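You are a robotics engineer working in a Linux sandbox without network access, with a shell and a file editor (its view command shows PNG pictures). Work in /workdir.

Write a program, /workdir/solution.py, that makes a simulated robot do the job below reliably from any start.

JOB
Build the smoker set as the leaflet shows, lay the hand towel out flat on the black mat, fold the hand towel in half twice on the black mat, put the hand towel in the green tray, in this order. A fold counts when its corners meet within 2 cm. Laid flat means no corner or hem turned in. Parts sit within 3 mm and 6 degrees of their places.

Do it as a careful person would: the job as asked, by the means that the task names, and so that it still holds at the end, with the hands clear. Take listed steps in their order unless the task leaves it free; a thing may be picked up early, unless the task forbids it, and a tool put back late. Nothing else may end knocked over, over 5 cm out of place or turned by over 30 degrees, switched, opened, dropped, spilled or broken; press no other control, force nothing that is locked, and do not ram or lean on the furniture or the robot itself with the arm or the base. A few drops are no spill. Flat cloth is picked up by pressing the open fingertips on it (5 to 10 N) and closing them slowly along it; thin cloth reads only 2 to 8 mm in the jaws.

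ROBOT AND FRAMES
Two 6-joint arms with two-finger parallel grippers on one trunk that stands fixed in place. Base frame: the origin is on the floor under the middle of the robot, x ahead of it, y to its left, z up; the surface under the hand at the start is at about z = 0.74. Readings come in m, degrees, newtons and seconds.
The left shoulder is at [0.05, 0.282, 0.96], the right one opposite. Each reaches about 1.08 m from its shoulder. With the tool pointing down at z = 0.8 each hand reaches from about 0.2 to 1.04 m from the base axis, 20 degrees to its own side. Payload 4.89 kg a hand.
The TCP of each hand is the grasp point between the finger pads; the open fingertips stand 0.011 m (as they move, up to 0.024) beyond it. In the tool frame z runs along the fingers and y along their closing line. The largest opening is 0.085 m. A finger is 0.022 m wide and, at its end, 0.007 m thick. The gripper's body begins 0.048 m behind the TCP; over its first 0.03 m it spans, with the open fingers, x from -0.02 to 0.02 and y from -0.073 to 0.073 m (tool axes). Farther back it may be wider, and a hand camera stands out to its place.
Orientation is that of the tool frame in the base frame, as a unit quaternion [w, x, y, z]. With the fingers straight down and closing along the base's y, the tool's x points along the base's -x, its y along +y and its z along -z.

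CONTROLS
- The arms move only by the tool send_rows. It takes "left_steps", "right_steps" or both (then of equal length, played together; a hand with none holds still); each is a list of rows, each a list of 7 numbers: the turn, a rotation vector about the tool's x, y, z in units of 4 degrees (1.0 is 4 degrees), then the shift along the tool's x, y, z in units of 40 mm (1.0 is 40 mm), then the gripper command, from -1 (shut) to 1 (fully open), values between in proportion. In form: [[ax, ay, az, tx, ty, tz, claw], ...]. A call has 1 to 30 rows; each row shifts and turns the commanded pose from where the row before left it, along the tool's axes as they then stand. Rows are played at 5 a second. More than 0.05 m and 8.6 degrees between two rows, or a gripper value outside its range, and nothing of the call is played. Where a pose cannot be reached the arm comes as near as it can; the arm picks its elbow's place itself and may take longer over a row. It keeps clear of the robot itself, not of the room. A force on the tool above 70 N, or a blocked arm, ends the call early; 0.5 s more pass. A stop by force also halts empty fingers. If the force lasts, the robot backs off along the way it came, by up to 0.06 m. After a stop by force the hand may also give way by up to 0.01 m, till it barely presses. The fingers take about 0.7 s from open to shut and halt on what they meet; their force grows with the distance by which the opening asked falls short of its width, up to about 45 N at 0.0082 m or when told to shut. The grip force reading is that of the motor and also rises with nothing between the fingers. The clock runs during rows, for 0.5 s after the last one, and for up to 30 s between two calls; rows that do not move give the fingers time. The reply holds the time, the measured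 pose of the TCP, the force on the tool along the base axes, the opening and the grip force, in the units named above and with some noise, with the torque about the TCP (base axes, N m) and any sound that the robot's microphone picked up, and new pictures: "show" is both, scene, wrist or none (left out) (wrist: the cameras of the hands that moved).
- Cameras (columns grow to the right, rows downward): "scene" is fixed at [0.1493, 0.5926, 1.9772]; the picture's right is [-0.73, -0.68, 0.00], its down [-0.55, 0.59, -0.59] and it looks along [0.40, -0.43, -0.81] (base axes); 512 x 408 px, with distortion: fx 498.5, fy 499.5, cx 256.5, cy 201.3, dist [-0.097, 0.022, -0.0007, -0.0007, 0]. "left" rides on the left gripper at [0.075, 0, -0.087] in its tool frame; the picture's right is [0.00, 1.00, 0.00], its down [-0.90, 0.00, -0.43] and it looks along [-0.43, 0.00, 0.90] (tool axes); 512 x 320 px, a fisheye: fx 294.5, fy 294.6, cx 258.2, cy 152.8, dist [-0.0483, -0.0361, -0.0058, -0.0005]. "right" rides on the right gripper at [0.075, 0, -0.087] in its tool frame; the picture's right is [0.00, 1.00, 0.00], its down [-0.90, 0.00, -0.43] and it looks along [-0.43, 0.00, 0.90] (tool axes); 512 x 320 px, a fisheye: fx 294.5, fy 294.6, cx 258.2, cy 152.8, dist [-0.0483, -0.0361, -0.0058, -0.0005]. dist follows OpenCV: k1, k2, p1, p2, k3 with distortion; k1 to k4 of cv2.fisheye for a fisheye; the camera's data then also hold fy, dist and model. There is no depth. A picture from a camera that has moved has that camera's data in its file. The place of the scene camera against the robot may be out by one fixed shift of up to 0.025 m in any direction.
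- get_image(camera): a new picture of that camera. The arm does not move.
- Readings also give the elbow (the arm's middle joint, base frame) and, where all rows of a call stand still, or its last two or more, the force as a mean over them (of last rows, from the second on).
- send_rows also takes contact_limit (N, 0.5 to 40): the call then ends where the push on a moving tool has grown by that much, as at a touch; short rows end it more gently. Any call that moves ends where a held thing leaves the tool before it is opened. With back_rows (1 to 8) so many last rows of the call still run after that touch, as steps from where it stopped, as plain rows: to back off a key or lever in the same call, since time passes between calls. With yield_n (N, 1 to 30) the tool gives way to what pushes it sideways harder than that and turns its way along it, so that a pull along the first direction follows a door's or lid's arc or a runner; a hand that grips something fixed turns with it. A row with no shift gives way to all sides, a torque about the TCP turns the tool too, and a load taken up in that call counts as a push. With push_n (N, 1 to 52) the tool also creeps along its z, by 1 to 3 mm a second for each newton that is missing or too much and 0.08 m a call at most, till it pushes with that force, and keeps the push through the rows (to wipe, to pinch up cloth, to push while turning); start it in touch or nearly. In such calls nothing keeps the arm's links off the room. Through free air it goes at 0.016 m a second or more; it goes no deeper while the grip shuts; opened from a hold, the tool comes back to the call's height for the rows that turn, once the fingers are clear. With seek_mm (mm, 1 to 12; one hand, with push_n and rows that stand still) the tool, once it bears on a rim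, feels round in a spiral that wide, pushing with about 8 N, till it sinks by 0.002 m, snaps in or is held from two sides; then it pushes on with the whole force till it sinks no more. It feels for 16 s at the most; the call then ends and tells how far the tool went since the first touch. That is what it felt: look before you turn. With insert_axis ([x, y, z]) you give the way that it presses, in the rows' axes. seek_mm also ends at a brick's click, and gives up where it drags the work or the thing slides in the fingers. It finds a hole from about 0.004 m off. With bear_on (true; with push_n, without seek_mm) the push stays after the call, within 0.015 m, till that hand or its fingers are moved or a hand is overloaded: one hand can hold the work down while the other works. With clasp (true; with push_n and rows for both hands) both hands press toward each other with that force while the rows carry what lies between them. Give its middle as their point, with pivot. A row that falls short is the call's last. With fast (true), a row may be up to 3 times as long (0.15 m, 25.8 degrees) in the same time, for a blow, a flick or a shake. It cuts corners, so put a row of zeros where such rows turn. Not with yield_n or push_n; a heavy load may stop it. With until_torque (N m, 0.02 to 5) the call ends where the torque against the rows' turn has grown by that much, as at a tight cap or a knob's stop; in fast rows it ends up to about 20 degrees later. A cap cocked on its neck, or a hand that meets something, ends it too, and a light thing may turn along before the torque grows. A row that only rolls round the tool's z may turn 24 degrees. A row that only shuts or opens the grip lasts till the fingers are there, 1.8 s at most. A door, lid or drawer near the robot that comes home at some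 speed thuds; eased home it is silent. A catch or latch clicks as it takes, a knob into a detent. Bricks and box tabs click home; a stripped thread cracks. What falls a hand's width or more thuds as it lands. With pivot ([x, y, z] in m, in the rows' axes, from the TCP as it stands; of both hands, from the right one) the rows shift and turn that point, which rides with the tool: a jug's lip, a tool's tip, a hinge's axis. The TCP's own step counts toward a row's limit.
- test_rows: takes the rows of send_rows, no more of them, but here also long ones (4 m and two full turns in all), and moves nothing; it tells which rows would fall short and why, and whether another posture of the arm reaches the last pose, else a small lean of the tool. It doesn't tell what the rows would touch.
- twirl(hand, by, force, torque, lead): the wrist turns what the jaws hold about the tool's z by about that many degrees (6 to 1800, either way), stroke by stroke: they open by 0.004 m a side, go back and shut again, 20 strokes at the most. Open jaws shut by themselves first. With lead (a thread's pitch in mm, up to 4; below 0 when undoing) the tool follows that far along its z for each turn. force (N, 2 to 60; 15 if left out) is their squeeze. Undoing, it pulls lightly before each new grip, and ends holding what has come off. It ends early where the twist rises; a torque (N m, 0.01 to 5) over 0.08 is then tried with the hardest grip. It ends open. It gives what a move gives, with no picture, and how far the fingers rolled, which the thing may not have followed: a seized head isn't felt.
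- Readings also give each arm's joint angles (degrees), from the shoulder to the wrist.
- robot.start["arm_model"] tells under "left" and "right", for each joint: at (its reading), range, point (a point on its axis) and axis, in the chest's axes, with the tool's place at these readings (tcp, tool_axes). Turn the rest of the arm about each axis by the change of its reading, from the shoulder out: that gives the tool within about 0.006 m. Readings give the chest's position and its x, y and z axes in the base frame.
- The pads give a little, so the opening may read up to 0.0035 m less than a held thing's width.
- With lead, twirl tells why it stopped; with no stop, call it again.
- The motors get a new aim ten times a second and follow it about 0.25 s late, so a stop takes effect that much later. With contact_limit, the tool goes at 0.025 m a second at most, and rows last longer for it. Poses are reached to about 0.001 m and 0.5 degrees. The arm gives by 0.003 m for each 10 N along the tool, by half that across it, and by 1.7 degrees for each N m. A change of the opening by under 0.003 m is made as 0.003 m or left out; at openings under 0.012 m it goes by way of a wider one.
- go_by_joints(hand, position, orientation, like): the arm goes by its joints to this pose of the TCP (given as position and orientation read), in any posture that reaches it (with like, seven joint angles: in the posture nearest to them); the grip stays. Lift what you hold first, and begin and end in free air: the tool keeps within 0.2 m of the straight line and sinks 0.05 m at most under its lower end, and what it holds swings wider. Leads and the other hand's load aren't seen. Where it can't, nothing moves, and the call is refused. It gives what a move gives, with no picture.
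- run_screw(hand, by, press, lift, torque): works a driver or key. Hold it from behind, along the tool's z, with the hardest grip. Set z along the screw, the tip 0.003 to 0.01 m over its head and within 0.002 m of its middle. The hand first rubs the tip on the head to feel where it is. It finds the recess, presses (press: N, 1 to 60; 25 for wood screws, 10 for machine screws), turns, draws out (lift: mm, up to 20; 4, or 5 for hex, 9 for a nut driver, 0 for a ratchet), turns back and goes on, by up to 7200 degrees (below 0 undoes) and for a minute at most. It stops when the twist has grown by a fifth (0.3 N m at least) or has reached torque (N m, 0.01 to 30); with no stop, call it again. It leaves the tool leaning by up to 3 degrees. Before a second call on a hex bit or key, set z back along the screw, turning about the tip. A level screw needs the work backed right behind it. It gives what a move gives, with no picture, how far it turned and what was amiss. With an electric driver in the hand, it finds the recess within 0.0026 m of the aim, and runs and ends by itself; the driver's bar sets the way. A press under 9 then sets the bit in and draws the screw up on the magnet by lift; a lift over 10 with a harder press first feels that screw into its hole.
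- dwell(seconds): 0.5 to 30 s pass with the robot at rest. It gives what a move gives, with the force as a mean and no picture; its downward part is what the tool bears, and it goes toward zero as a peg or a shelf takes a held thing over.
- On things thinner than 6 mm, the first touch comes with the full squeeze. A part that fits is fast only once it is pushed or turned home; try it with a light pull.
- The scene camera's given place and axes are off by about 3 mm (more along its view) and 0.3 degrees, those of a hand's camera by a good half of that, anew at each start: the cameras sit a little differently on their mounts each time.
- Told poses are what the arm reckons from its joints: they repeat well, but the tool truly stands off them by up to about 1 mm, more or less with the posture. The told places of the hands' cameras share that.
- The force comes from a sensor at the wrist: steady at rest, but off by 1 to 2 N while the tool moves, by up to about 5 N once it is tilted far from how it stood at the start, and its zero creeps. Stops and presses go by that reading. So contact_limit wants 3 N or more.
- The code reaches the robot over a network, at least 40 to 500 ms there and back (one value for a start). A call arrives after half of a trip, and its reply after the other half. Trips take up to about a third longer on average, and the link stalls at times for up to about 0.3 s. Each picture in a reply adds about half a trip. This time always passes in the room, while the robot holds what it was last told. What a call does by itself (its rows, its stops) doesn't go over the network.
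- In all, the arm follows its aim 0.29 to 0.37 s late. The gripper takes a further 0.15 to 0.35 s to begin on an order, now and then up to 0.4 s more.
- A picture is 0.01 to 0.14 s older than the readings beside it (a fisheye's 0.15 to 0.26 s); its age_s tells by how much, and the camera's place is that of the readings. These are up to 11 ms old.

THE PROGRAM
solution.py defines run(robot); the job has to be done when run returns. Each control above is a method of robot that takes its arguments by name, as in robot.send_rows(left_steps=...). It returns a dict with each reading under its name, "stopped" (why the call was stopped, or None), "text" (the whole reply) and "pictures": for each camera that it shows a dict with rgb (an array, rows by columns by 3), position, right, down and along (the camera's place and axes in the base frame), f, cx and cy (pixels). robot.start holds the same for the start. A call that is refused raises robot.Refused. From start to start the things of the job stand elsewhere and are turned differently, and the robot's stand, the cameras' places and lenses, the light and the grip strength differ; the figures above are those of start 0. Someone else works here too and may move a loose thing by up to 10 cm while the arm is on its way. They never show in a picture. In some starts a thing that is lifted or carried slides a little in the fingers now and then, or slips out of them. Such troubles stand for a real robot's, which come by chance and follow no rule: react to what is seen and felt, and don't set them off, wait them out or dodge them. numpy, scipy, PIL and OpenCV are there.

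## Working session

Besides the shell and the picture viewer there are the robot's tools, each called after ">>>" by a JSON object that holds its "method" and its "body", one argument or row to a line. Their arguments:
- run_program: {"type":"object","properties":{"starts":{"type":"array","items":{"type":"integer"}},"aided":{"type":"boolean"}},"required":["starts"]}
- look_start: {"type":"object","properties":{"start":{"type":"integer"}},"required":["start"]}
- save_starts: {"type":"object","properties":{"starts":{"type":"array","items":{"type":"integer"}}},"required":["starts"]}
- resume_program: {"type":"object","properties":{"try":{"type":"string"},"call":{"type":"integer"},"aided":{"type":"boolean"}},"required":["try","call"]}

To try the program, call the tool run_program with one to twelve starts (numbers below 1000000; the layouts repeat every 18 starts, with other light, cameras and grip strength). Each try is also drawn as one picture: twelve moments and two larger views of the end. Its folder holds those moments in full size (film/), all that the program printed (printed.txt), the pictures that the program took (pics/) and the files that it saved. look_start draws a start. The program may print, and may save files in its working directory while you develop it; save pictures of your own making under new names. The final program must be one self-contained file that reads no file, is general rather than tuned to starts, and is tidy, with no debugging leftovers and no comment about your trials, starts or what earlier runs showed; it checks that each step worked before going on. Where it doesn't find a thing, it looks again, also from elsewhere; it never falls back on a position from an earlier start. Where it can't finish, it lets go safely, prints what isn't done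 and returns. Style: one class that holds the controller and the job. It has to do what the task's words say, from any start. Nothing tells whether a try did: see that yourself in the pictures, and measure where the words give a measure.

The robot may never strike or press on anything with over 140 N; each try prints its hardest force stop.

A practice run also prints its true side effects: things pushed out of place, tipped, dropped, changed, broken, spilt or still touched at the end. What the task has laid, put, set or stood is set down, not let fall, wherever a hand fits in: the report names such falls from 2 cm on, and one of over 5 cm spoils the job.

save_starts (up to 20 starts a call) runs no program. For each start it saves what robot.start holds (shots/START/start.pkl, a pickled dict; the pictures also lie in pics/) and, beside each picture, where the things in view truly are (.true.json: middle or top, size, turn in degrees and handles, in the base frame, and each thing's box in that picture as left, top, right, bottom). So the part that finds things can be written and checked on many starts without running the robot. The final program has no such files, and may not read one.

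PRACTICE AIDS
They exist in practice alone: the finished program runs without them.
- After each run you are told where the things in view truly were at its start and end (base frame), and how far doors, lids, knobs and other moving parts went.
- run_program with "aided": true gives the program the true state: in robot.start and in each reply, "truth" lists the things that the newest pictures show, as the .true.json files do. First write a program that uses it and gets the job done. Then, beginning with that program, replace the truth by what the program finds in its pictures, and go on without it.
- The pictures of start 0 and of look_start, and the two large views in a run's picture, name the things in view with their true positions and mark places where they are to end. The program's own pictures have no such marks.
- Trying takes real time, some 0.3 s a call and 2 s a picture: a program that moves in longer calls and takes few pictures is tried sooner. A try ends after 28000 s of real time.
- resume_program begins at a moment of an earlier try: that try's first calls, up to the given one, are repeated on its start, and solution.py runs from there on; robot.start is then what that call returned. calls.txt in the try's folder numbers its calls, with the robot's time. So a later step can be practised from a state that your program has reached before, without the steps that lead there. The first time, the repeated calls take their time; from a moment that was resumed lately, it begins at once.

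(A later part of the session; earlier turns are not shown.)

```bash
cd /workdir; ls; wc -l src/*; cat build.sh; cat dev.py
```

```text
__pycache__
build.sh
dev.py
lib.py
main.py
pics
runs
shots
solution.py
src
src_v1
src_v2
src_v3
src_v4
src_v5
src_v6
start0
tools
view
   263 src/00_head.py
   155 src/10_motion.py
   317 src/20_vision.py
   438 src/30_parts.py
   135 src/35_fallen.py
   565 src/40_towel.py
     3 src/90_tail.py
  1876 total
#!/bin/bash
cd /workdir; cat src/*.py > main.py
"""logging wrapper used during development only"""
import copy, time, pickle, traceback, numpy as np
from main import *
def log(*a):
    open('log.txt','a').write(' '.join(str(x) for x in a)+'\n')
def r3(v,k=3): return np.round(np.asarray(v,float),k).tolist()
class Spy:
    def __init__(s,robot):
        s.r=robot; s.start=robot.start; s.Refused=robot.Refused; s.truth={}; s.n=0; s.t=0; s.note(robot.start)
    def note(s,r):
        for t in r.get('truth') or []: s.truth[t['name']]=t
    def __getattr__(s,name):
        def call(**k):
            t0=time.time(); r=getattr(s.r,name)(**k); s.n+=1; s.note(r)
            if name=='get_image':
                p=r['pictures'][k['camera']]; log(' #%d'%s.n,'pic',k['camera']); return r
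            if 'time' in r:
                s.t=r['time']
                hs=[h for h in HANDS if h+'_steps' in k] or HANDS
                extra={a:b for a,b in r.items() if not a.startswith(('left_','right_','chest','left joints','right joints')) and a not in('text','pictures','truth','time','stopped')}
                log(' #%d'%s.n,'t',r['time'],name if name!='send_rows' else len(k[hs[0]+'_steps']),{a:b for a,b in k.items() if 'steps' not in a} or '',*[f"{h[0]} {r[h+'_position']} F{r[h+'_wrist_force']} g{r[h+'_finger_gap']}" for h in hs],(r['stopped'] or '')[:90],str(extra or '')[:260] if not r['stopped'] else r.get('heard',''),'rt%.0f'%(time.time()-t0))
            return r
        return call
class Dev(Job):
    def __init__(s,robot):
        super().__init__(Spy(robot)); s.npic=0; s.aided='truth' in robot.start; s.stage=None; s.v={}; s.rng=np.random.default_rng(int(np.asarray(robot.start['pictures']['scene']['rgb']).sum()))
    def develop(s,camera,raw):
        p=super().develop(camera,raw); s.npic+=1; p['id']=s.npic
        keep={k:raw[k] for k in raw}; st={k:v for k,v in s.state.items() if k not in('pictures','text','arm_model','truth')}
        pickle.dump(dict(camera=camera,raw=keep,state=st,truth=dict(s.robot.truth),mount=s.mount.get(camera),places=copy.deepcopy(s.places),call=s.robot.n),open('p%03d.pkl'%s.npic,'wb'))
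        return p
    def keep(s,tag,**k):
        env={a:copy.deepcopy(getattr(s,a)) for a in('mat','mat_yaw','table','table_near','table_left','places','stands','wood_tint')}
        pickle.dump(dict(tag=tag,env=env,truth=dict(s.robot.truth),call=s.robot.n,t=s.robot.t,stage=s.stage,v=dict(s.v),**k),open('events.pkl','ab'))
    def towel_truth(s):
        t=s.robot.truth.get('hand towel'); return t and (t['own_corners'],t['lies_open'],t['top_z'])
    def find_towel(s,pictures,height=0.006):
        t=super().find_towel(pictures,height); s.keep('towel',pics=[p['id'] for p in pictures],towel=t,height=height)
        if t is None: log('TOWEL none'); return t
        sh=s.towel_rectangle(t)
        log('TOWEL pics',[p['id'] for p in pictures],'area %.2f'%(t['area']/TOWEL**2),t['whole'],{k:r3(v,4) for k,v in sh.items()},'TRUE',s.towel_truth()); return t
    def corner_points(s,picture,corner,own,height):
        r=super().corner_points(picture,corner,own,height)
        s.keep('corner',pic=picture['id'],corner=corner,own=own,height=height,found=r); return r
    def spread_towel(s,centre):
        shape=super().spread_towel(centre); log('FLAT'); s.stage='flat'
        if s.aided:
            c=(np.array(s.robot.truth['hand towel']['own_corners'])[:,:2]-shape['centre'])@axes(shape['yaw']).T
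            s.order=[int(np.argmax(c@d)) for d in((-1,1),(1,1),(1,-1),(-1,-1))]; s.keep('order',order=s.order)
        return shape
    def pinch(s,poses,*a,**k):
        r=super().pinch(poses,*a,**k); log('PINCH',list(poses),'->',r,[s.opening(h) for h in poses])
        s.peek('pinched',list(poses),poses=poses); return r
    def peek(s,tag,hands,**k):
        if s.aided and s.stage in ('tray','move','fold1','fold2'):
            p=s.snap(hands[0]); s.keep(tag,pic=p['id'],tips={h:s.fingertips(h) for h in hands},gaps={h:s.opening(h) for h in hands},**k)
    def let_go(s,hands,*a,**k):
        s.peek('release',list(hands)); return super().let_go(hands,*a,**k)
    def fold_over(s,shape,direction,hands,thickness,landing):
        s.stage='fold1' if len(hands)==2 else 'fold2'; s.v=dict(landing=landing@axes(shape['yaw']).T); log('STEP',s.stage,r3(s.v['landing'],4)); return super().fold_over(shape,direction,hands,thickness,landing)
    def put_in_tray(s,shape): s.stage='tray'; log('STEP tray'); return super().put_in_tray(shape)
    def hang_and_lay(s,*a): s.stage='lay'; log('STEP lay'); return super().hang_and_lay(*a)
    def survey(s): super().survey(); s.keep('survey')
    def build_smoker(s): super().build_smoker(); log('BUILT',s.robot.t)
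    def fit_fallen(s,name,pictures,spot,tilts,bearings,step):
        r=super().fit_fallen(name,pictures,spot,tilts,bearings,step)
        if step==0.0007: s.keep('fallen',name=name,pics=[p['id'] for p in pictures],fit=r); log('FALLENTRUE',[p['id'] for p in pictures],s.true(name))
        return r
    def find_fallen(s,name,pictures):
        s.keep('fsearch',name=name,pics=[p['id'] for p in pictures]); return super().find_fallen(name,pictures)
    def drag_towel(s,*a): log('STEP drag'); s.stage='drag'; return super().drag_towel(*a)
    def trail_towel(s,*a): log('STEP trail'); s.stage='trail'; return super().trail_towel(*a)
    def move(s,*legs,**k):
        way=s.waypoints(legs,k.get('step',0.04)); n=s.robot.n; r=super().move(*legs,**k)
        if n==s.robot.n: log('REFUSED',[f.name for f in traceback.extract_stack()][-4:-1],r3(s.room_along(way)),r3(s.arms_apart({})))
        if r and 'push_n' not in k:
            for h,w in way.items():
                e=np.linalg.norm(w[-1][0]-s.pose(h)[0])
                if e>0.006: log('SHORT',h,r3(w[-1][0]),r3(e))
        return r
    def note(s,*a):
        log(*[x if isinstance(x,str) else r3(x,2) for x in a])
    def true(s,name):
        t=s.robot.truth.get(FULL[name]); return t and (t['centre'][:2],t['foot_top_z'][0],t['yaw'],t['tilt'])
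    def measure(s,name,pictures,*a):
        before=s.places[name].copy(); r=super().measure(name,pictures,*a)
        v=s.outline_score(pictures,s.visible_edges(name,pictures),s.places[name][None])[0]
        log('MEASURE',name,'pic',[p['id'] for p in pictures],r,r3(s.places[name],4),'moved',r3((s.places[name]-before)[:3]*1000,1),'%.2f'%v,'TRUE',s.true(name)); return r
    def read_tin(s):
        super().read_tin(); log('TIN',s.npic,s.places['tin'][3],'TRUE',s.true('tin'))
    def calibrate(s):
        r=super().calibrate(); log('CAL',r,r3(s.mount['right']*1000,2),r3(s.places['board'],4)); return r
    def find_things(s,pictures,names):
        super().find_things(pictures,names); log('FOUND',[p['id'] for p in pictures],{n:r3(s.places[n]) if n in s.places else None for n in names})
    def plan_grip(s,name,goal):
        r=super().plan_grip(name,goal); log('PLAN',name,[(round(s.yaw_of(f)),r3(f[2,0],2)) for f in r or []]); return r
FULL={'coaster':'copper coaster','glass':'small whisky glass','stone':'grey chilling stone','top':'oak smoker top','basket':'steel chip basket','lid':'walnut smoker lid','tin':'red oak chip tin','dish':'blue almond dish','board':'slate serving board'}
```

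```bash
cd /workdir; cat src/00_head* src/10_motion*
```

```text
"""Builds the smoker set, then spreads the hand towel, folds it twice and puts it in the tray."""
import functools
import itertools

import cv2
import numpy as np
from scipy import ndimage
from scipy.optimize import least_squares
from scipy.spatial.transform import Rotation

STEPS = ("build the smoker set", "lay the hand towel out flat", "fold it in half twice", "put it folded in the green tray")
HANDS = ("left", "right")
SIDE = {"left": 1, "right": -1}
OTHER = {"left": "right", "right": "left"}
UP = np.array([0.0, 0.0, 1.0])
FINGERS_DOWN = np.diag([-1.0, 1.0, -1.0])
CAMERA_AT = np.array([0.075, 0.0, -0.087])
OPEN = 0.085
UPPER_ARM, FOREARM = 0.425, 0.392
FULL_STRETCH = 0.809
FULL_ROLL = 168
TABLE = 0.74

MAT = np.array([0.336, 0.356])
MAT_THICKNESS = 0.002
TRAY = np.array([0.195, 0.195])
TRAY_HEIGHT = 0.02
TRAY_WALL = 0.005
TRAY_FLOOR = 0.002
TOWEL = 0.277
TOWEL_TRIES = 12
CORNER_GRIP = 0.025
STAND_HEIGHT = 0.27
BOARD = np.array([0.236, 0.09])
BOARD_TOP = 0.015
RECESS_SPACING = 0.0811
STONE = 0.024
STONE_DROP = 0.0195
TIN_PLAIN_SIDE = 133

# A bite on a hem: how far the inner fingertip stands on the cloth, how far the outer one stands off it, how much of
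# the closing is left to the outer one, and by how many degrees the hand leans so that the outer one scrapes the mat.
LAY_BITE = (0.03, 0.006, 0.0, 0)
FOLD_BITE = (0.042, 0.007, 1.0, 5)

# The parts in the leaflet's order. "rims" and "feet" are circles (radius, height) that show all round, and on the
# camera's side only. The fingertips go down to the height "tips", where the part is "width" across. A part's foot
# ends at the height "seat" over the foot of the thing that it goes "on". One that isn't round has a "period" of turn.
PARTS = {
    "coaster": dict(radius=0.0295, height=0.016, width=0.059, tips=0.0105, on="board", seat=0.008,
                    rims=((0.0293, 0.016), (0.0267, 0.016)), feet=((0.029, 0.0005),)),
    "glass": dict(radius=0.031, height=0.08, width=0.061, tips=0.055, on="coaster", seat=0.004,
                  rims=((0.0313, 0.08), (0.0285, 0.08)), feet=()),
    "stone": dict(radius=0.017, height=STONE, width=STONE, tips=0.0185, on="glass", seat=0.012, period=90),
    "top": dict(radius=0.036, height=0.038, width=0.045, tips=0.022, on="glass", seat=0.072,
                rims=((0.0134, 0.037), (0.0223, 0.038), (0.036, 0.017)), feet=((0.0365, 0.0085),)),
    "basket": dict(radius=0.0165, height=0.023, width=0.032, tips=0.014, on="top", seat=0.026,
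                   rims=((0.0168, 0.023), (0.0145, 0.023)), feet=((0.012, 0.0005),)),
    "lid": dict(radius=0.0225, height=0.034, width=0.044, tips=0.005, on="top", seat=0.038,
                rims=((0.022, 0.018), (0.009, 0.0315)), feet=((0.0225, 0.0005),)),
    "tin": dict(radius=0.022, height=0.047, width=0.043, tips=0.028, on="board", seat=0.008, period=360,
                rims=((0.0211, 0.047),), feet=((0.0204, 0.0005), (0.021, 0.038))),
    "dish": dict(radius=0.025, height=0.028, width=0.049, tips=0.016, on="board", seat=0.008,
                 rims=((0.0226, 0.0275), (0.0249, 0.027)), feet=((0.0206, 0.0005),)),
}
# The round parts, should one fall over: its outline as (radius, height) from the foot up, and the tilts it rests at.
PROFILES = {
    "coaster": ((0.0293, 0), (0.0293, 0.016)),
    "glass": ((0.0245, 0), (0.0313, 0.08)),
    "top": ((0.0275, 0), (0.0275, 0.008), (0.0365, 0.008), (0.0365, 0.018), (0.0223, 0.018), (0.0223, 0.038)),
    "basket": ((0.0122, 0), (0.0122, 0.012), (0.0168, 0.012), (0.0168, 0.023)),
    "lid": ((0.0225, 0), (0.0225, 0.02), (0.009, 0.02), (0.009, 0.034)),
    "tin": ((0.0205, 0), (0.0213, 0.047)),
    "dish": ((0.0206, 0), (0.025, 0.028)),
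}
RESTING_TILTS = {"coaster": (90, 180), "glass": (85, 180), "top": (42, 90, 125, 180), "basket": (69, 90, 180),
                 "lid": (90, 134, 180), "tin": (89, 180), "dish": (81, 180)}
SEARCH_ORDER = ("board", "glass", "top", "dish", "coaster", "tin", "basket", "lid", "stone")


def unit(vector):
    return np.asarray(vector, float) / (np.linalg.norm(vector, axis=-1, keepdims=True) + 1e-12)


def heading(degrees):
    return np.array([np.cos(np.radians(degrees)), np.sin(np.radians(degrees))])


def bearing(vector):
    return np.degrees(np.arctan2(vector[1], vector[0]))


def wrap(degrees, period=360.0):
    return (degrees + period / 2) % period - period / 2


def at(xy, z):
    """Points with the given plan positions and height."""
    xy = np.asarray(xy, float)[..., :2]
    return np.concatenate([xy, np.broadcast_to(np.asarray(z, float)[..., None], xy.shape[:-1] + (1,))], -1)


def turn(axis, degrees):
    return Rotation.from_rotvec(unit(axis) * np.radians(degrees)).as_matrix()


def axes(yaw):
    """Rows: the plan directions ahead and to the left of a frame turned by yaw."""
    return np.array([heading(yaw), heading(yaw + 90)])


def downward(yaw=0.0, lean=0.0, toward=0.0):
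    """Tool axes with the fingers down, turned by yaw, their tips leaning toward a bearing."""
    return turn(at(heading(toward - 90), 0), lean) @ turn(UP, yaw) @ FINGERS_DOWN


def tip_length(gap):
    """How far the fingertips stand beyond the TCP at an opening."""
    return np.sqrt(0.0575 ** 2 - (gap / 2 - 0.0055) ** 2) - 0.033


def project(picture, points):
    offset = np.asarray(points, float) - picture["position"]
    x, y, z = (offset @ np.asarray(picture[name]) for name in ("right", "down", "along"))
    k = picture["dist"]
    radius = np.hypot(x, y) + 1e-12
    angle = np.minimum(np.arctan2(radius, z), 1.25)
    if picture["model"] == "fisheye":
        a2 = angle ** 2
        scale = angle * (1 + a2 * (k[0] + a2 * (k[1] + a2 * (k[2] + a2 * k[3])))) / radius
    else:
        slope = np.tan(np.minimum(angle, 0.95))
        scale = slope * (1 + slope ** 2 * (k[0] + slope ** 2 * (k[1] + slope ** 2 * k[4]))) / radius
    return np.stack([picture["f"] * x * scale + picture["cx"], picture["fy"] * y * scale + picture["cy"]], -1)


def sample(image, pixels):
    """Image values at pixel positions of any shape; zero outside the image."""
    flat = np.asarray(pixels, np.float32).reshape(-1, 2)
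    count = len(flat)
    table = np.zeros((-(-count // 1024) * 1024, 2), np.float32)
    table[:count] = flat
    values = cv2.remap(image, table.reshape(-1, 1024, 2), None, cv2.INTER_LINEAR)
    return values.reshape((-1,) + image.shape[2:])[:count].reshape(pixels.shape[:-1] + image.shape[2:])


def plan_grid(centre, half, pitch, yaw=0.0):
    """Plan positions of a raster round a centre; its rows run ahead, its columns to the left."""
    ahead, left = (np.arange(-round(h / pitch), round(h / pitch) + 1) * pitch for h in np.broadcast_to(half, 2))
    return np.asarray(centre)[:2] + np.stack(np.meshgrid(ahead, left, indexing="ij"), -1) @ axes(yaw)


def within(points, centre, yaw, size, margin=0.0):
    """Whether plan points lie in a rectangle."""
    local = (np.asarray(points)[..., :2] - centre) @ axes(yaw).T
    return np.all(np.abs(local) <= np.asarray(size) / 2 + margin, -1)


def span_of(points):
    """The greatest distance between any two of some points."""
    points = np.asarray(points)
    return np.linalg.norm(points[:, None] - points, axis=-1).max()


def disc(radius):
    size = 2 * int(round(radius)) + 1
    return cv2.getStructuringElement(cv2.MORPH_ELLIPSE, (size, size))


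def rectangle_edges(size, z, count=14, part=0.9):
    """Edge samples along the sides of a level rectangle: each a point, a tangent and the side it shows to."""
    edges = np.zeros((4, count, 3, 3))
    for side, (axis, sign) in zip(edges, itertools.product((0, 1), (-1, 1))):
        side[:, 0, axis] = sign * size[axis] / 2
        side[:, 0, 1 - axis] = np.linspace(-part, part, count) * size[1 - axis] / 2
        side[:, 0, 2] = z
        side[:, 1, 1 - axis] = 1
    return edges.reshape(-1, 3, 3)


def circle_edges(radius, z, centre=(0.0, 0.0), foot=False, count=36):
    """Edge samples round a level circle; a foot shows only to its outside."""
    radial = heading(np.arange(count) * 360 / count).T
    return np.stack([at(radial * radius + centre, z), at(radial[:, ::-1] * [-1, 1], 0), at(radial * foot, 0)], 1)


def edges_of(name):
    """The edge samples of the board or a part, from the middle of its foot."""
    if name == "board":
        recesses = ((-RECESS_SPACING, 0.02225), (0.0, 0.0305), (RECESS_SPACING, 0.02225))
        return np.concatenate([rectangle_edges(BOARD, BOARD_TOP)]
                              + [circle_edges(radius, BOARD_TOP, (along, 0)) for along, radius in recesses])
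    if name == "stone":
        top, foot = (rectangle_edges((STONE - 0.0005,) * 2, z, 9, 0.75) for z in (STONE - 0.0005, 0.0005))
        foot[:, 2, :2] = np.sign(foot[:, 0, :2]) * (1 - foot[:, 1, :2])
        return np.concatenate([top, foot])
    return np.concatenate([circle_edges(*rim) for rim in PARTS[name]["rims"]]
                          + [circle_edges(*foot, foot=True) for foot in PARTS[name]["feet"]])


def radius_at(name, heights):
    radii, levels = np.transpose(PROFILES[name])
    return np.interp(heights, levels, radii, left=0, right=0)


def outline_from(name, eye):
    """The edge samples that a round part shows to an eye; both are in the part's own frame."""
    edges = [circle_edges(radius, z, count=int(1000 * radius)) for radius, z in PROFILES[name]]
    heights = np.arange(0.002, PARTS[name]["height"], 0.006)
    for swing in np.array([-1, 1]) * np.degrees(np.arccos(min(1, PARTS[name]["radius"] / np.hypot(*eye[:2])))):
        side = at(np.outer(radius_at(name, heights), heading(bearing(eye) + swing)), heights)
        edges.append(np.stack([side, UP + 0 * side, 0 * side], 1))
    edges = np.concatenate(edges)
    rays = edges[:, 0] + unit(eye - edges[:, 0]) * np.arange(0.002, 0.04, 0.002)[:, None, None]
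    return edges[np.all(np.linalg.norm(rays[..., :2], axis=-1) > radius_at(name, rays[..., 2]) - 0.0005, 0)]


def resting_foot(name, ground, axis):
    """Where the middle of a round part's foot is when the part rests over a point with its axis that way."""
    lift = max(radius * np.hypot(*axis[:2]) - z * axis[2] for radius, z in PROFILES[name])
    return ground + at(-axis * PARTS[name]["height"] / 2, lift)


def height_of(name):
    return {"tray": TRAY_HEIGHT, "board": BOARD_TOP}.get(name) or PARTS[name]["height"]


def finger_points(gap):
    """Points on the outside of the fingers, in the tool frame."""
    tip = tip_length(gap)
    levels = [(tip, 0.011, gap / 2), (tip, 0.011, gap / 2 + 0.007), (tip - 0.015, 0.011, gap / 2 + 0.009),
              (tip - 0.03, 0.012, gap / 2 + 0.018), (tip - 0.045, 0.016, gap / 2 + 0.031),
              (-0.05, 0.02, gap / 2 + 0.032)]
    return np.array([(sx * x, sy * y, z) for z, x, y in levels for sx in (-1, 0, 1) for sy in (-1, 1)])


def hand_points(gap):
    """Points on the outside of a hand and its camera, in the tool frame."""
    knuckles = list(itertools.product((-0.02, 0.02), (-0.073, -0.035, 0, 0.035, 0.073), (-0.05, -0.08)))
    body = [circle_edges(radius, z, count=24)[:, 0] for radius, z in ((0.054, -0.08), (0.054, -0.14), (0.054, -0.2), (0.06, -0.26))]
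    camera = CAMERA_AT + list(itertools.product((-0.022, 0.022), (-0.022, 0, 0.022), (-0.022, 0.022)))
    return np.concatenate([finger_points(gap), knuckles, *body, camera])


class Job:
    """Controls the two arms and does the whole job."""

    def __init__(self, robot):
        self.robot = robot
        self.state = robot.start
        self.gap = {hand: OPEN for hand in HANDS}
        self.mount = {hand: np.zeros(3) for hand in HANDS}
        self.wood_tint = {}
        self.table = TABLE
        self.mat = self.mat_yaw = None
        self.table_near = self.table_left = None
        self.places = {}
        self.seated = []
        self.load = np.zeros((0, 3))
        self.stands = None
        self.left_to_do = STEPS
        self.random = np.random.default_rng(0)

    # ------------------------------------------------------------------ moving

    def pose(self, hand):
        w, x, y, z = self.state[hand + "_orientation"]
        return np.array(self.state[hand + "_position"]), Rotation.from_quat([x, y, z, w]).as_matrix()

    def opening(self, hand):
        return self.state[hand + "_finger_gap"]

    @staticmethod
    def shoulder(hand):
        return np.array([0.06, 0.42 * SIDE[hand], 0.96])

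    def wrist(self, hand, position, frame):
        """The three wrist joints, from the tool's side on, and the level direction across the arm's plane."""
        last = position - 0.242 * frame[:, 2]
        out = last - self.shoulder(hand)
        swing = bearing(out) + SIDE[hand] * np.degrees(np.arcsin(min(1, 0.133 / np.hypot(*out[:2]))))
        across = at(heading(swing + 90), 0)
        middle = last - 0.1 * unit(np.cross(frame[:, 2], across))
        return last, middle, middle + 0.133 * SIDE[hand] * across, across

    def posture(self, hand, position, frame):
        """For a pose of the tool, how far upper arm and forearm must stretch, and the last joint's angle."""
        *_, first, across = self.wrist(hand, position, frame)
        return np.linalg.norm(first - self.shoulder(hand)), bearing((across @ frame[:, 1], -across @ frame[:, 0]))

    def arm_balls(self, hand, position, frame, *_):
        """Balls (x, y, z, radius) that cover an arm and its hand."""
        last, middle, first, across = self.wrist(hand, position, frame)
        shoulder, inward = self.shoulder(hand), -0.138 * SIDE[hand] * across
        stretch, line = np.linalg.norm(first - shoulder), unit(first - shoulder)
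        along = min(UPPER_ARM, (UPPER_ARM ** 2 - FOREARM ** 2 + stretch ** 2) / (2 * stretch))
        elbow = shoulder + along * line + np.sqrt(UPPER_ARM ** 2 - along ** 2) * np.cross(line, across)
        tool = position + np.array([(0, 0, 0), (0, 0, -0.08), (0, 0.05, -0.05), (0, -0.05, -0.05), CAMERA_AT]) @ frame.T
        links = ((shoulder + inward, elbow + inward, 0.066), (elbow + inward, elbow, 0.06), (elbow, first, 0.045),
                 (first - inward / 7, middle, 0.045), (middle, last, 0.045), (last - 0.02 * frame[:, 2], tool[1], 0.05),
                 (tool[2], tool[3], 0.025), (tool[0], tool[1], 0.02), (tool[4], tool[1], 0.03))
        return np.concatenate([np.linspace([*start, radius], [*end, radius], 9) for start, end, radius in links])

    def arms_apart(self, poses):
        """The least distance between the arms, with the hands at {hand: (position, axes)} or where they are."""
        left, right = (self.arm_balls(hand, *(poses.get(hand) or self.pose(hand))) for hand in HANDS)
        return (np.linalg.norm(left[:, None, :3] - right[:, :3], axis=-1) - left[:, None, 3] - right[:, 3]).min()

    def room_along(self, ways):
        return min(self.arms_apart(dict(zip(ways, poses))) for poses in zip(*ways.values()))

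    def reaches(self, hand, position, frame, *_):
        """Whether the arm gets to a pose with some bend left in its elbow and some turn in its wrist."""
        stretch, roll = self.posture(hand, position, frame)
        return stretch < FULL_STRETCH and abs(roll) < FULL_ROLL

    def within_reach(self, hand, point, frame, beyond=0.0):
        """The pose with a point so far along the fingers, leaned outward and rolled back as little as the arm needs."""
        outward = at(heading(bearing(point - self.shoulder(hand)) - 90), 0)
        for lean in range(0, 62, 2):
            leaned = turn(outward, lean) @ frame
            position = point - beyond * leaned[:, 2]
            stretch, roll = self.posture(hand, position, leaned)
            if stretch < FULL_STRETCH:
                break
        return position, leaned @ turn(UP, roll - np.clip(roll, -FULL_ROLL, FULL_ROLL))

    def turning(self, hand, start, goal):
        """The tilt and the roll from one pose to another; the roll goes the way round that the wrist's range allows."""
        relative = start[1].T @ goal[1]
        tilt = Rotation.align_vectors([relative[:, 2]], [UP])[0]
        roll = bearing(tilt.inv().apply(relative[:, 0]))
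        expected = self.posture(hand, *start[:2])[1] - self.posture(hand, *goal[:2])[1]
        return tilt.as_rotvec(), expected + wrap(roll - expected)

    def waypoints(self, legs, step, starts=None):
        """One (position, axes, gap) a row for each hand that the legs name."""
        hands = [hand for hand in HANDS if any(hand in leg for leg in legs)]
        now = {hand: (*(starts[hand] if starts else self.pose(hand)), self.gap[hand]) for hand in hands}
        ways = {hand: [] for hand in hands}
        for leg in legs:
            goal, turns, count = {}, {}, leg.get("rows", 1)
            for hand, old in now.items():
                asked = (*leg.get(hand, ()), None, None, None)
                goal[hand] = tuple(o if a is None else a for o, a in zip(old, asked))
                tilt, roll = turns[hand] = self.turning(hand, old, goal[hand])
                count = max(count, np.linalg.norm(goal[hand][0] - old[0]) / leg.get("step", step),
                            np.hypot(np.degrees(np.linalg.norm(tilt)), roll) / 8)
            count = int(np.ceil(count - 1e-6))
            for hand, old in now.items():
                tilt, roll = turns[hand]
                for part in np.arange(1, count + 1) / count:
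                    ways[hand].append((old[0] + (goal[hand][0] - old[0]) * part,
                                       old[1] @ Rotation.from_rotvec(tilt * part).as_matrix() @ turn(UP, roll * part),
                                       old[2] + (goal[hand][2] - old[2]) * part))
            now = goal
        return ways

    @staticmethod
    def rows(start, way):
        rows = []
        for (position, frame, *_), (ahead, turned, gap) in zip([start] + way, way):
            spin = np.degrees(Rotation.from_matrix(frame.T @ turned).as_rotvec()) / 4
            shift = frame.T @ (ahead - position) / 0.04
            rows.append([float(v) for v in (*spin, *shift, np.clip(2 * gap / OPEN - 1, -1, 1))])
        return rows

    def move(self, *legs, step=0.04, **options):
        """Plays legs, each {hand: (position, axes, gap)} with None for 'as it is'. True if the hands got there."""
        ways = self.waypoints(legs, step)
        if self.room_along(ways) < min(0.025, self.arms_apart({}) - 0.002):
            return False
        rows = {hand: self.rows(self.pose(hand), way) for hand, way in ways.items()}
        count = len(next(iter(ways.values())))
        for first in range(0, count, 30):
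            steps = {hand + "_steps": rows[hand][first:first + 30] for hand in ways}
            self.state = self.robot.send_rows(**steps, **options)
            aims = {hand: way[:first + 30][-1] for hand, way in ways.items()}
            self.gap.update({hand: aim[2] for hand, aim in aims.items()})
            if self.state["stopped"] or any(np.linalg.norm(aim[0] - self.pose(hand)[0]) > 0.025 for hand, aim in aims.items()):
                return False
        return True

    def travel(self, goals, height=0.24, step=0.04, rests=1):
        """Takes hands to {hand: (position, axes, gap)}: up, across at the least clear level over a height, and down."""
        for level in self.table + np.arange(height, 0.38, 0.015):
            rise, cross = {}, {}
            for hand, (position, frame, *gap) in goals.items():
                start, held = self.pose(hand)
                rise[hand] = self.within_reach(hand, at(start, max(start[2], level)), held)
                cross[hand] = (*self.within_reach(hand, at(position, max(position[2], level)), frame), *gap)
            ways = self.waypoints([cross], 0.02, rise).values()
            if all(self.hand_clearance(*pose) > 0.012 for way in ways for pose in way):
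                break
        return self.move(rise, cross, goals, {"rows": rests}, step=step)

    @staticmethod
    def yaw_of(frame):
        """The turn of a downward tool about the vertical."""
        upright = Rotation.align_vectors([-UP], [frame[:, 2]])[0].as_matrix() @ frame
        return bearing(-upright[:, 0])

    def rest(self, *hands):
        """Parks hands high at their own sides, out of the other's way."""
        goals = {hand: (np.array([0.5, SIDE[hand] * max(0.42, SIDE[hand] * self.mat[1] + 0.4), self.table + 0.3]),
                        downward(), OPEN) for hand in hands}
        goals = {hand: goal for hand, goal in goals.items() if np.linalg.norm(goal[0] - self.pose(hand)[0]) > 0.02}
        if goals and not self.travel(goals):
            for hand in [*goals, *goals]:
                self.travel({hand: goals[hand]})

    def approach(self, goals, height, rests=1):
        """Travels with empty hands; if that fails, goes again by way of the parking places."""
        if self.travel(goals, height, rests=rests):
            return True
        self.rest(*HANDS)
        return self.travel(goals, height, rests=rests)
```

```bash
cd /workdir; cat src/20_vision*
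```

```text
    # ------------------------------------------------------------------ seeing

    def develop(self, camera, raw):
        """Adds to a picture what the finders need: colours, gradients and the pixels clear of the fingers."""
        picture = {**raw, **{k: np.array(raw[k], float) for k in ("position", "right", "down", "along")}}
        picture["camera"] = camera
        colour = cv2.GaussianBlur(np.asarray(raw["rgb"]).astype(np.float32), (0, 0), 0.7)
        clear = np.zeros(colour.shape[:2], np.uint8)
        clear[3:-3, 3:-3] = 1
        if camera in HANDS:
            position, frame = picture["tool"] = self.pose(camera)
            picture["position"] += frame @ self.mount[camera]
            gap = self.opening(camera)
            inside = [(0.011, gap / 2, tip_length(gap) - 0.038), (0.02, 0.3 * gap + 0.003, -0.055)]
            finger = np.concatenate([finger_points(gap)[1::2], inside])
            for side in (-1, 1):
                pixels = project(picture, position + finger * [1, side, 1] @ frame.T)
                cv2.fillConvexPoly(clear, cv2.convexHull(pixels.astype(np.int32)), 0)
            clear = cv2.erode(clear, disc(4))
            clear[3:7, 7:-7] = clear[7, 7:-7]
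        picture["colour"] = colour
        picture["clear"] = clear.astype(np.float32)
        level = np.log(colour + 12)
        picture["slopes"] = [cv2.Sobel(level, cv2.CV_32F, dx, 1 - dx, scale=1 / 8) for dx in (1, 0)]
        return picture

    def snap(self, camera):
        return self.develop(camera, self.robot.get_image(camera=camera)["pictures"][camera])

    def view_pose(self, hand, target, distance, yaw=0.0, slant=16.5, tilt=0.0):
        """A pose from which the hand's camera sees a point, its sight slanted that far from the fingers' way."""
        sight = turn([0, 1, 0], -slant) @ UP
        outward = at(heading(bearing(target - self.shoulder(hand)) - 90), 0)
        for lean in range(0, 62, 2):
            frame = turn(outward, lean) @ downward(yaw, tilt, yaw)
            position = target - frame @ (sight * distance + CAMERA_AT)
            if self.posture(hand, position, frame)[0] < FULL_STRETCH:
                break
        return position, frame, OPEN

    def look(self, views, height=0.24):
        """Takes hands to their viewing poses and returns their pictures."""
        self.approach(views, height, 2)
        return [self.snap(hand) for hand in views]

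    def close_look(self, target, yaw=0.0, distance=0.17, slant=16.5, hand="right", tilt=0.0):
        """A hand's picture of a point, from as near and from as near that yaw as there is room."""
        options = itertools.product((0, 0.03, 0.06, 0.1, 0.15, 0.2), (0, 30, -30, 60, -60, 90, -90))
        for farther, swing in sorted(options, key=lambda option: option[0] + abs(option[1]) / 600):
            pose = self.view_pose(hand, target, distance + farther, yaw + swing, slant, tilt)
            if self.reaches(hand, *pose) and self.hand_clearance(*pose) > 0.015:
                break
        return self.look({hand: pose}, 0.125)[0]

    @staticmethod
    def rectify(picture, grid, z):
        """The colours of a level raster as a picture shows them, and where it shows them."""
        pixels = project(picture, at(grid, z))
        return sample(picture["colour"], pixels), sample(picture["clear"], pixels) > 0.99

    @staticmethod
    def tints(colour):
        """Brightness, red against blue, and green against both, as logarithms."""
        red, green, blue = np.moveaxis(np.log(colour + 4), -1, 0)
        return green, red - blue, 2 * green - red - blue

    @staticmethod
    def edge_strength(picture, edges):
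        """For edge samples, how well an edge of the picture runs along each, and whether it is in view."""
        points, tangents, sides = np.moveaxis(edges, -2, 0)
        pixels = project(picture, points)
        along = unit(project(picture, points + 0.001 * tangents) - pixels)
        dx, dy = (sample(slope, pixels) for slope in picture["slopes"])
        across = np.linalg.norm(dx * along[..., 1:] - dy * along[..., :1], axis=-1)
        astray = np.linalg.norm(dx * along[..., :1] + dy * along[..., 1:], axis=-1)
        sight = unit(picture["position"] - points)
        seen = (sample(picture["clear"], pixels) > 0.99) & ((sight * sides).sum(-1) >= 0.12 * sides.any(-1))
        return (across - astray) / (across + astray + 0.08) * seen, seen

    def edge_score(self, pictures, edges, places, frames):
        """How well edge samples fit the pictures when they are put at each place with each set of axes."""
        placed = edges @ np.swapaxes(frames, -1, -2)[..., None, :, :] + places[..., None, None, :] * [[1], [0], [0]]
        results = [self.edge_strength(picture, placed) for picture in pictures]
        seen = sum(result[1].sum(-1) for result in results)
        return sum(result[0].sum(-1) for result in results) / np.maximum(seen, 0.5 * len(edges))

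    def outline_score(self, pictures, edges, poses):
        """The edge score of a level thing at each (x, y, z, yaw)."""
        frames = Rotation.from_rotvec(np.radians(poses[:, 3:]) * UP).as_matrix()
        return self.edge_score(pictures, edges, poses[:, :3], frames)

    def fit_outline(self, pictures, edges, pose, steps, rounds=3, span=3):
        return self.climb(lambda poses: self.outline_score(pictures, edges, poses), pose, steps, rounds, span)

    @staticmethod
    def edge_field(pictures, grid, z):
        """The edges that the pictures agree on in a level raster, as complex numbers of twice their direction."""
        field, weight = 0, 0
        for picture in pictures:
            pixels = project(picture, at(grid, z))
            ahead, left = np.gradient(np.log(sample(picture["colour"], pixels) + 12), axis=(0, 1))
            doubled = ((ahead + 1j * left) ** 2).sum(-1)
            size = np.sqrt(np.abs(doubled)) + 1e-6
            seen = cv2.erode(sample(picture["clear"], pixels), disc(1)) > 0.99
            field, weight = field + seen * doubled / size / (size + 0.08), weight + seen
        return field / np.maximum(weight, 1.5)

    def likely_poses(self, fields, grid, edges, yaws, count):
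        """The (x, y, z, yaw) at which a level outline best matches edge fields, given by height."""
        pitch = np.linalg.norm(grid[1, 0] - grid[0, 0])
        edges = edges[~edges[:, 2].any(-1)]
        reach = int(np.linalg.norm(edges[:, 0, :2], axis=1).max() / pitch) + 2
        matches = np.zeros((len(yaws),) + grid.shape[:2], np.float32)
        for match, yaw in zip(matches, yaws):
            for z in np.unique(edges[:, 0, 2]):
                level = edges[edges[:, 0, 2] == z][:, :2, :2] @ axes(yaw)
                cells = tuple((level[:, 0] / pitch).round().astype(int).T + reach)
                kernel = np.zeros((2 * reach + 1,) * 2, complex)
                np.add.at(kernel, cells, -(level[:, 1] @ [1, 1j]) ** 2)
                for part in (np.real, np.imag):
                    match += cv2.filter2D(part(fields(z)).astype(np.float32), -1, part(kernel).astype(np.float32),
                                          borderType=cv2.BORDER_CONSTANT)
        best = matches.max(0)
        peaks = np.argwhere(best == ndimage.maximum_filter(best, 9))
        peaks = peaks[np.argsort(-best[tuple(peaks.T)])[:count]]
        return [np.array([*grid[a, b], self.table, yaws[matches[:, a, b].argmax()]]) for a, b in peaks]

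    @staticmethod
    def climb(score, start, steps, rounds, span=3):
        """Maximises a score on ever finer rasters round a start. Returns the place and its score."""
        best = np.array(start, float)
        offsets = np.array(list(itertools.product(*[range(-span, span + 1) if s else [0] for s in steps])))
        for count in range(rounds):
            tried = best + offsets * np.asarray(steps) / 2 ** count
            values = score(tried)
            best = tried[np.argmax(values)]
        return best, values.max()

    def on_mat(self, ahead, left):
        return self.mat + np.array([ahead, left]) @ axes(self.mat_yaw)

    def in_mat_frame(self, points):
        return (np.asarray(points)[..., :2] - self.mat) @ axes(self.mat_yaw).T

    def find_mat(self, pictures):
        """Finds the dark mat on the lighter table. Returns its (x, y, z, yaw), or None."""
        grid = plan_grid([0.75, 0.1], (0.55, 1.1), 0.01)
        darkness, weight = np.zeros((2,) + grid.shape[:2], np.float32)
        for picture in pictures:
            colour, seen = self.rectify(picture, grid, self.table)
            light = self.tints(colour)[0]
            if seen.sum() > 200:
                trust = 1.0 if picture["camera"] in HANDS else 0.4
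                darkness += trust * seen * np.clip((np.percentile(light[seen], 75) - light - 0.5) * 4, -1, 1)
                weight += trust * seen
        darkness /= np.maximum(weight, 1)
        patch = plan_grid([0, 0], 0.3, 0.01)
        found = []
        for yaw in range(-40, 41, 5):
            inside = within(patch, 0, yaw, MAT, -0.005)
            border = within(patch, 0, yaw, MAT, 0.03) & ~within(patch, 0, yaw, MAT, 0.005)
            kernel = (inside / inside.sum() - border / border.sum()).astype(np.float32)
            match = cv2.filter2D(darkness, -1, kernel, borderType=cv2.BORDER_CONSTANT)
            found.append((match.max(), *grid[np.unravel_index(match.argmax(), match.shape)], yaw))
        match, x, y, yaw = max(found)
        if match < 0.7:
            return None
        close = [picture for picture in pictures if picture["camera"] in HANDS]
        edges = rectangle_edges(MAT, MAT_THICKNESS)
        return self.fit_outline(close, edges, (x, y, self.table, yaw), (0.003, 0.003, 0, 1), 3, 5)[0]

    def find_tray(self, pictures):
        """Finds the green tray. Returns its (x, y, z, yaw), or None."""
        grid = plan_grid(self.mat, (0.5, 0.8), 0.005)
        green, weight = np.zeros((2,) + grid.shape[:2], np.float32)
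        for picture in pictures:
            colour, seen = self.rectify(picture, grid, self.table + TRAY_HEIGHT / 2)
            green += seen * np.where(self.tints(colour)[2] > 0.55, 1, -1)
            weight += seen
        green /= np.maximum(weight, 1)
        patch = plan_grid([0, 0], 0.17, 0.005)
        found = []
        for yaw in range(-45, 45, 5):
            inside = within(patch, 0, yaw, TRAY)
            border = within(patch, 0, yaw, TRAY, 0.02) & ~inside
            rim = inside & ~within(patch, 0, yaw, TRAY, -0.015)
            kernel = (0.5 * inside / inside.sum() + 0.5 * rim / rim.sum() - border / border.sum()).astype(np.float32)
            match = cv2.filter2D(green, -1, kernel, borderType=cv2.BORDER_CONSTANT)
            found.append((match.max(), *grid[np.unravel_index(match.argmax(), match.shape)], yaw))
        match, x, y, yaw = max(found)
        if match < 0.6:
            return None
        edges = rectangle_edges(TRAY - 0.002, TRAY_HEIGHT, part=0.8)
        return self.fit_outline(pictures, edges, (x, y, self.table, yaw), (0.002, 0.002, 0, 1), 2)[0]

    def on_table(self, points, margin=0.0):
        local = self.in_mat_frame(points)
        return (local[..., 0] > self.table_near + margin) & (local[..., 1] < self.table_left - margin)

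    def find_table_edges(self, pictures):
        """The table's near edge and left end in the mat's frame: where it turns dark beyond the mat."""
        edges = []
        for axis, sign, span, across in ((0, -1, (0.176, 0.4), (-0.17, 0.17)), (1, 1, (0.25, 0.8), (-0.17, 0.3))):
            out = sign * np.arange(*span, 0.002)
            local = np.stack(np.meshgrid(out, np.linspace(*across, 40), indexing="ij"), -1)
            grid = self.mat + (local[..., ::-1] if axis else local) @ axes(self.mat_yaw)
            drops = []
            for picture in pictures:
                colour, seen = self.rectify(picture, grid, self.table)
                red = np.log(colour[..., 0] + 4)
                drops.append(np.ma.array(red[:-4] - red[4:], mask=~(seen[:-4] & seen[4:])))
            drops = np.ma.concatenate(drops, 1)
            drop = np.ma.median(drops, 1).filled(0) * (drops.count(1) > 10)
            edges.append(out[drop.argmax() + 2] if drop.max() > 0.25 else out[-1])
        self.table_near, self.table_left = edges

    def pale_things(self, pictures, grid, z):
        """Where all pictures that show a point of a level raster see cloth or card, and how many show it."""
        pale, shown = np.ones(grid.shape[:2], bool), np.zeros(grid.shape[:2], int)
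        top = plan_grid(self.mat, (0.3, 0.7), 0.005, self.mat_yaw)
        top = top[self.on_table(top, 0.005) & ~within(top, self.mat, self.mat_yaw, MAT, 0.005)]
        over_mat = within(grid, self.mat, self.mat_yaw, MAT, -0.005)
        for picture in pictures:
            colour, seen = self.rectify(picture, top, self.table)
            light, warmth, green = self.tints(colour[seen])
            tint = self.wood_tint.get(picture["camera"], 0.5)
            wood = (warmth > tint - 0.2) & (np.abs(green) < 0.25)
            if wood.sum() > 60:
                level, tint = np.median(light[wood]), np.median(warmth[wood])
                self.wood_tint.setdefault(picture["camera"], tint)
            else:
                level = np.percentile(self.tints(picture["colour"])[0], 90) - 0.35
            colour, seen = self.rectify(picture, grid, z)
            light, warmth, green = self.tints(colour)
            white = (warmth > tint - 0.65) & (warmth < tint - 0.17) & (light > level - 0.45) & (np.abs(green) < 0.3)
            pale &= np.where(over_mat, light > level - 0.2, white) | ~seen
            shown += seen
        for name in self.places.keys() - {"tray"}:
            pale &= self.beside(grid, name) > 0.006
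        return pale & (shown > 0), shown

    def find_stands(self, pictures):
        """For each strip of the table, how far ahead the foot of a standing card is (in the mat's frame)."""
        grid = plan_grid(self.on_mat(0.25, -0.2), (0.25, 0.8), 0.004, self.mat_yaw)
        local = self.in_mat_frame(grid)
        pale = self.pale_things(pictures, grid, self.table)[0] & self.on_table(grid, 0.01)
        pale = cv2.morphologyEx(pale.astype(np.uint8), cv2.MORPH_OPEN, disc(1))
        labels, count = ndimage.label(cv2.morphologyEx(pale, cv2.MORPH_CLOSE, disc(3)))
        feet = np.full(grid.shape[1], 9.0)
        for label in range(1, count + 1):
            card = labels == label
            if card.sum() * 0.004 ** 2 > 0.006 and local[card][:, 0].max() > 0.25:
                feet = np.minimum(feet, np.where(card, local[..., 0], 9.0).min(0))
        feet = ndimage.maximum_filter1d(ndimage.minimum_filter1d(feet, 21), 21)
        self.stands = local[0, :, 1], feet

    def behind_stands(self, points, wider=1):
        """How far plan points lie beyond the foot of a standing card, taken as some strips wider at either end."""
        local = self.in_mat_frame(points)
        strips, feet = self.stands
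        feet = (ndimage.minimum_filter1d if wider > 0 else ndimage.maximum_filter1d)(feet, 2 * abs(wider) + 1)
        return local[..., 0] - feet[np.clip(np.searchsorted(strips, local[..., 1]), 0, len(feet) - 1)]

    def clearance(self, points, skip=()):
        """The least distance of some points from the standing cards, the tray, the board and the parts."""
        gaps = [np.ones(1)]
        if self.stands is not None:
            height = points[:, 2] - self.table
            for wider, aside in ((-3, -1.0), (0, -0.001), (4, 0.008)):
                before = 0.59 * height - 0.81 * self.behind_stands(points, wider)
                gaps.append(np.maximum(np.maximum(before, height - STAND_HEIGHT), aside))
        for name, place in self.places.items():
            if name not in skip:
                aside = self.beside(points, name)
                if name == "tray":
                    aside = np.maximum(aside, -aside - TRAY_WALL)
                gaps.append(np.maximum(aside, points[:, 2] - place[2] - height_of(name)))
        return min(gap.min() for gap in gaps)

    def beside(self, points, name):
        """How far plan points lie outside the tray, the board or a part."""
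        place = self.places[name]
        local = (np.asarray(points)[..., :2] - place[:2]) @ axes(place[3]).T
        if name in PARTS:
            return np.linalg.norm(local, axis=-1) - PARTS[name]["radius"]
        return (np.abs(local) - (TRAY if name == "tray" else BOARD) / 2).max(-1)

    def hand_clearance(self, position, frame, gap, skip=()):
        return self.clearance(position + np.concatenate([hand_points(gap), self.load]) @ frame.T, skip)

    def survey(self):
        """Finds the mat, the table's edges, the standing cards, the tray, the board and the parts."""
        pictures = [self.develop(camera, raw) for camera, raw in self.state["pictures"].items()]
        mat = self.find_mat(pictures)
        for shift in (0.0, 0.25, -0.25):
            if mat is None:
                targets = {hand: at([0.68, shift + 0.25 * SIDE[hand]], self.table) for hand in HANDS}
                pictures += self.look({hand: self.view_pose(hand, targets[hand], 0.5) for hand in HANDS})
                mat = self.find_mat(pictures)
        if mat is None:
            raise RuntimeError("the black mat was not found")
        self.mat, self.mat_yaw = mat[:2], mat[3]
        pictures = [picture for picture in pictures if picture["camera"] in HANDS]
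        stops = (((-0.1, 0.14), (-0.09, -0.27)), ((-0.06, 0.36), (-0.09, -0.5)),
                 ((0.15, 0.34), (0.11, -0.5)), ((0.12, 0.14), (0.11, -0.27)))
        for spots in stops:
            pictures += self.look({hand: self.view_pose(hand, at(self.on_mat(*spot), self.table), distance)
                                   for hand, spot, distance in zip(HANDS, spots, (0.43, 0.38))})
        self.find_table_edges(pictures)
        left, right = ([picture for picture in pictures if picture["camera"] == hand] for hand in HANDS)
        self.find_things(right, ["board"])
        self.find_stands(pictures)
        self.find_things(right, PARTS)
        tray = self.find_tray(left)
        if tray is not None:
            self.places["tray"] = tray
```

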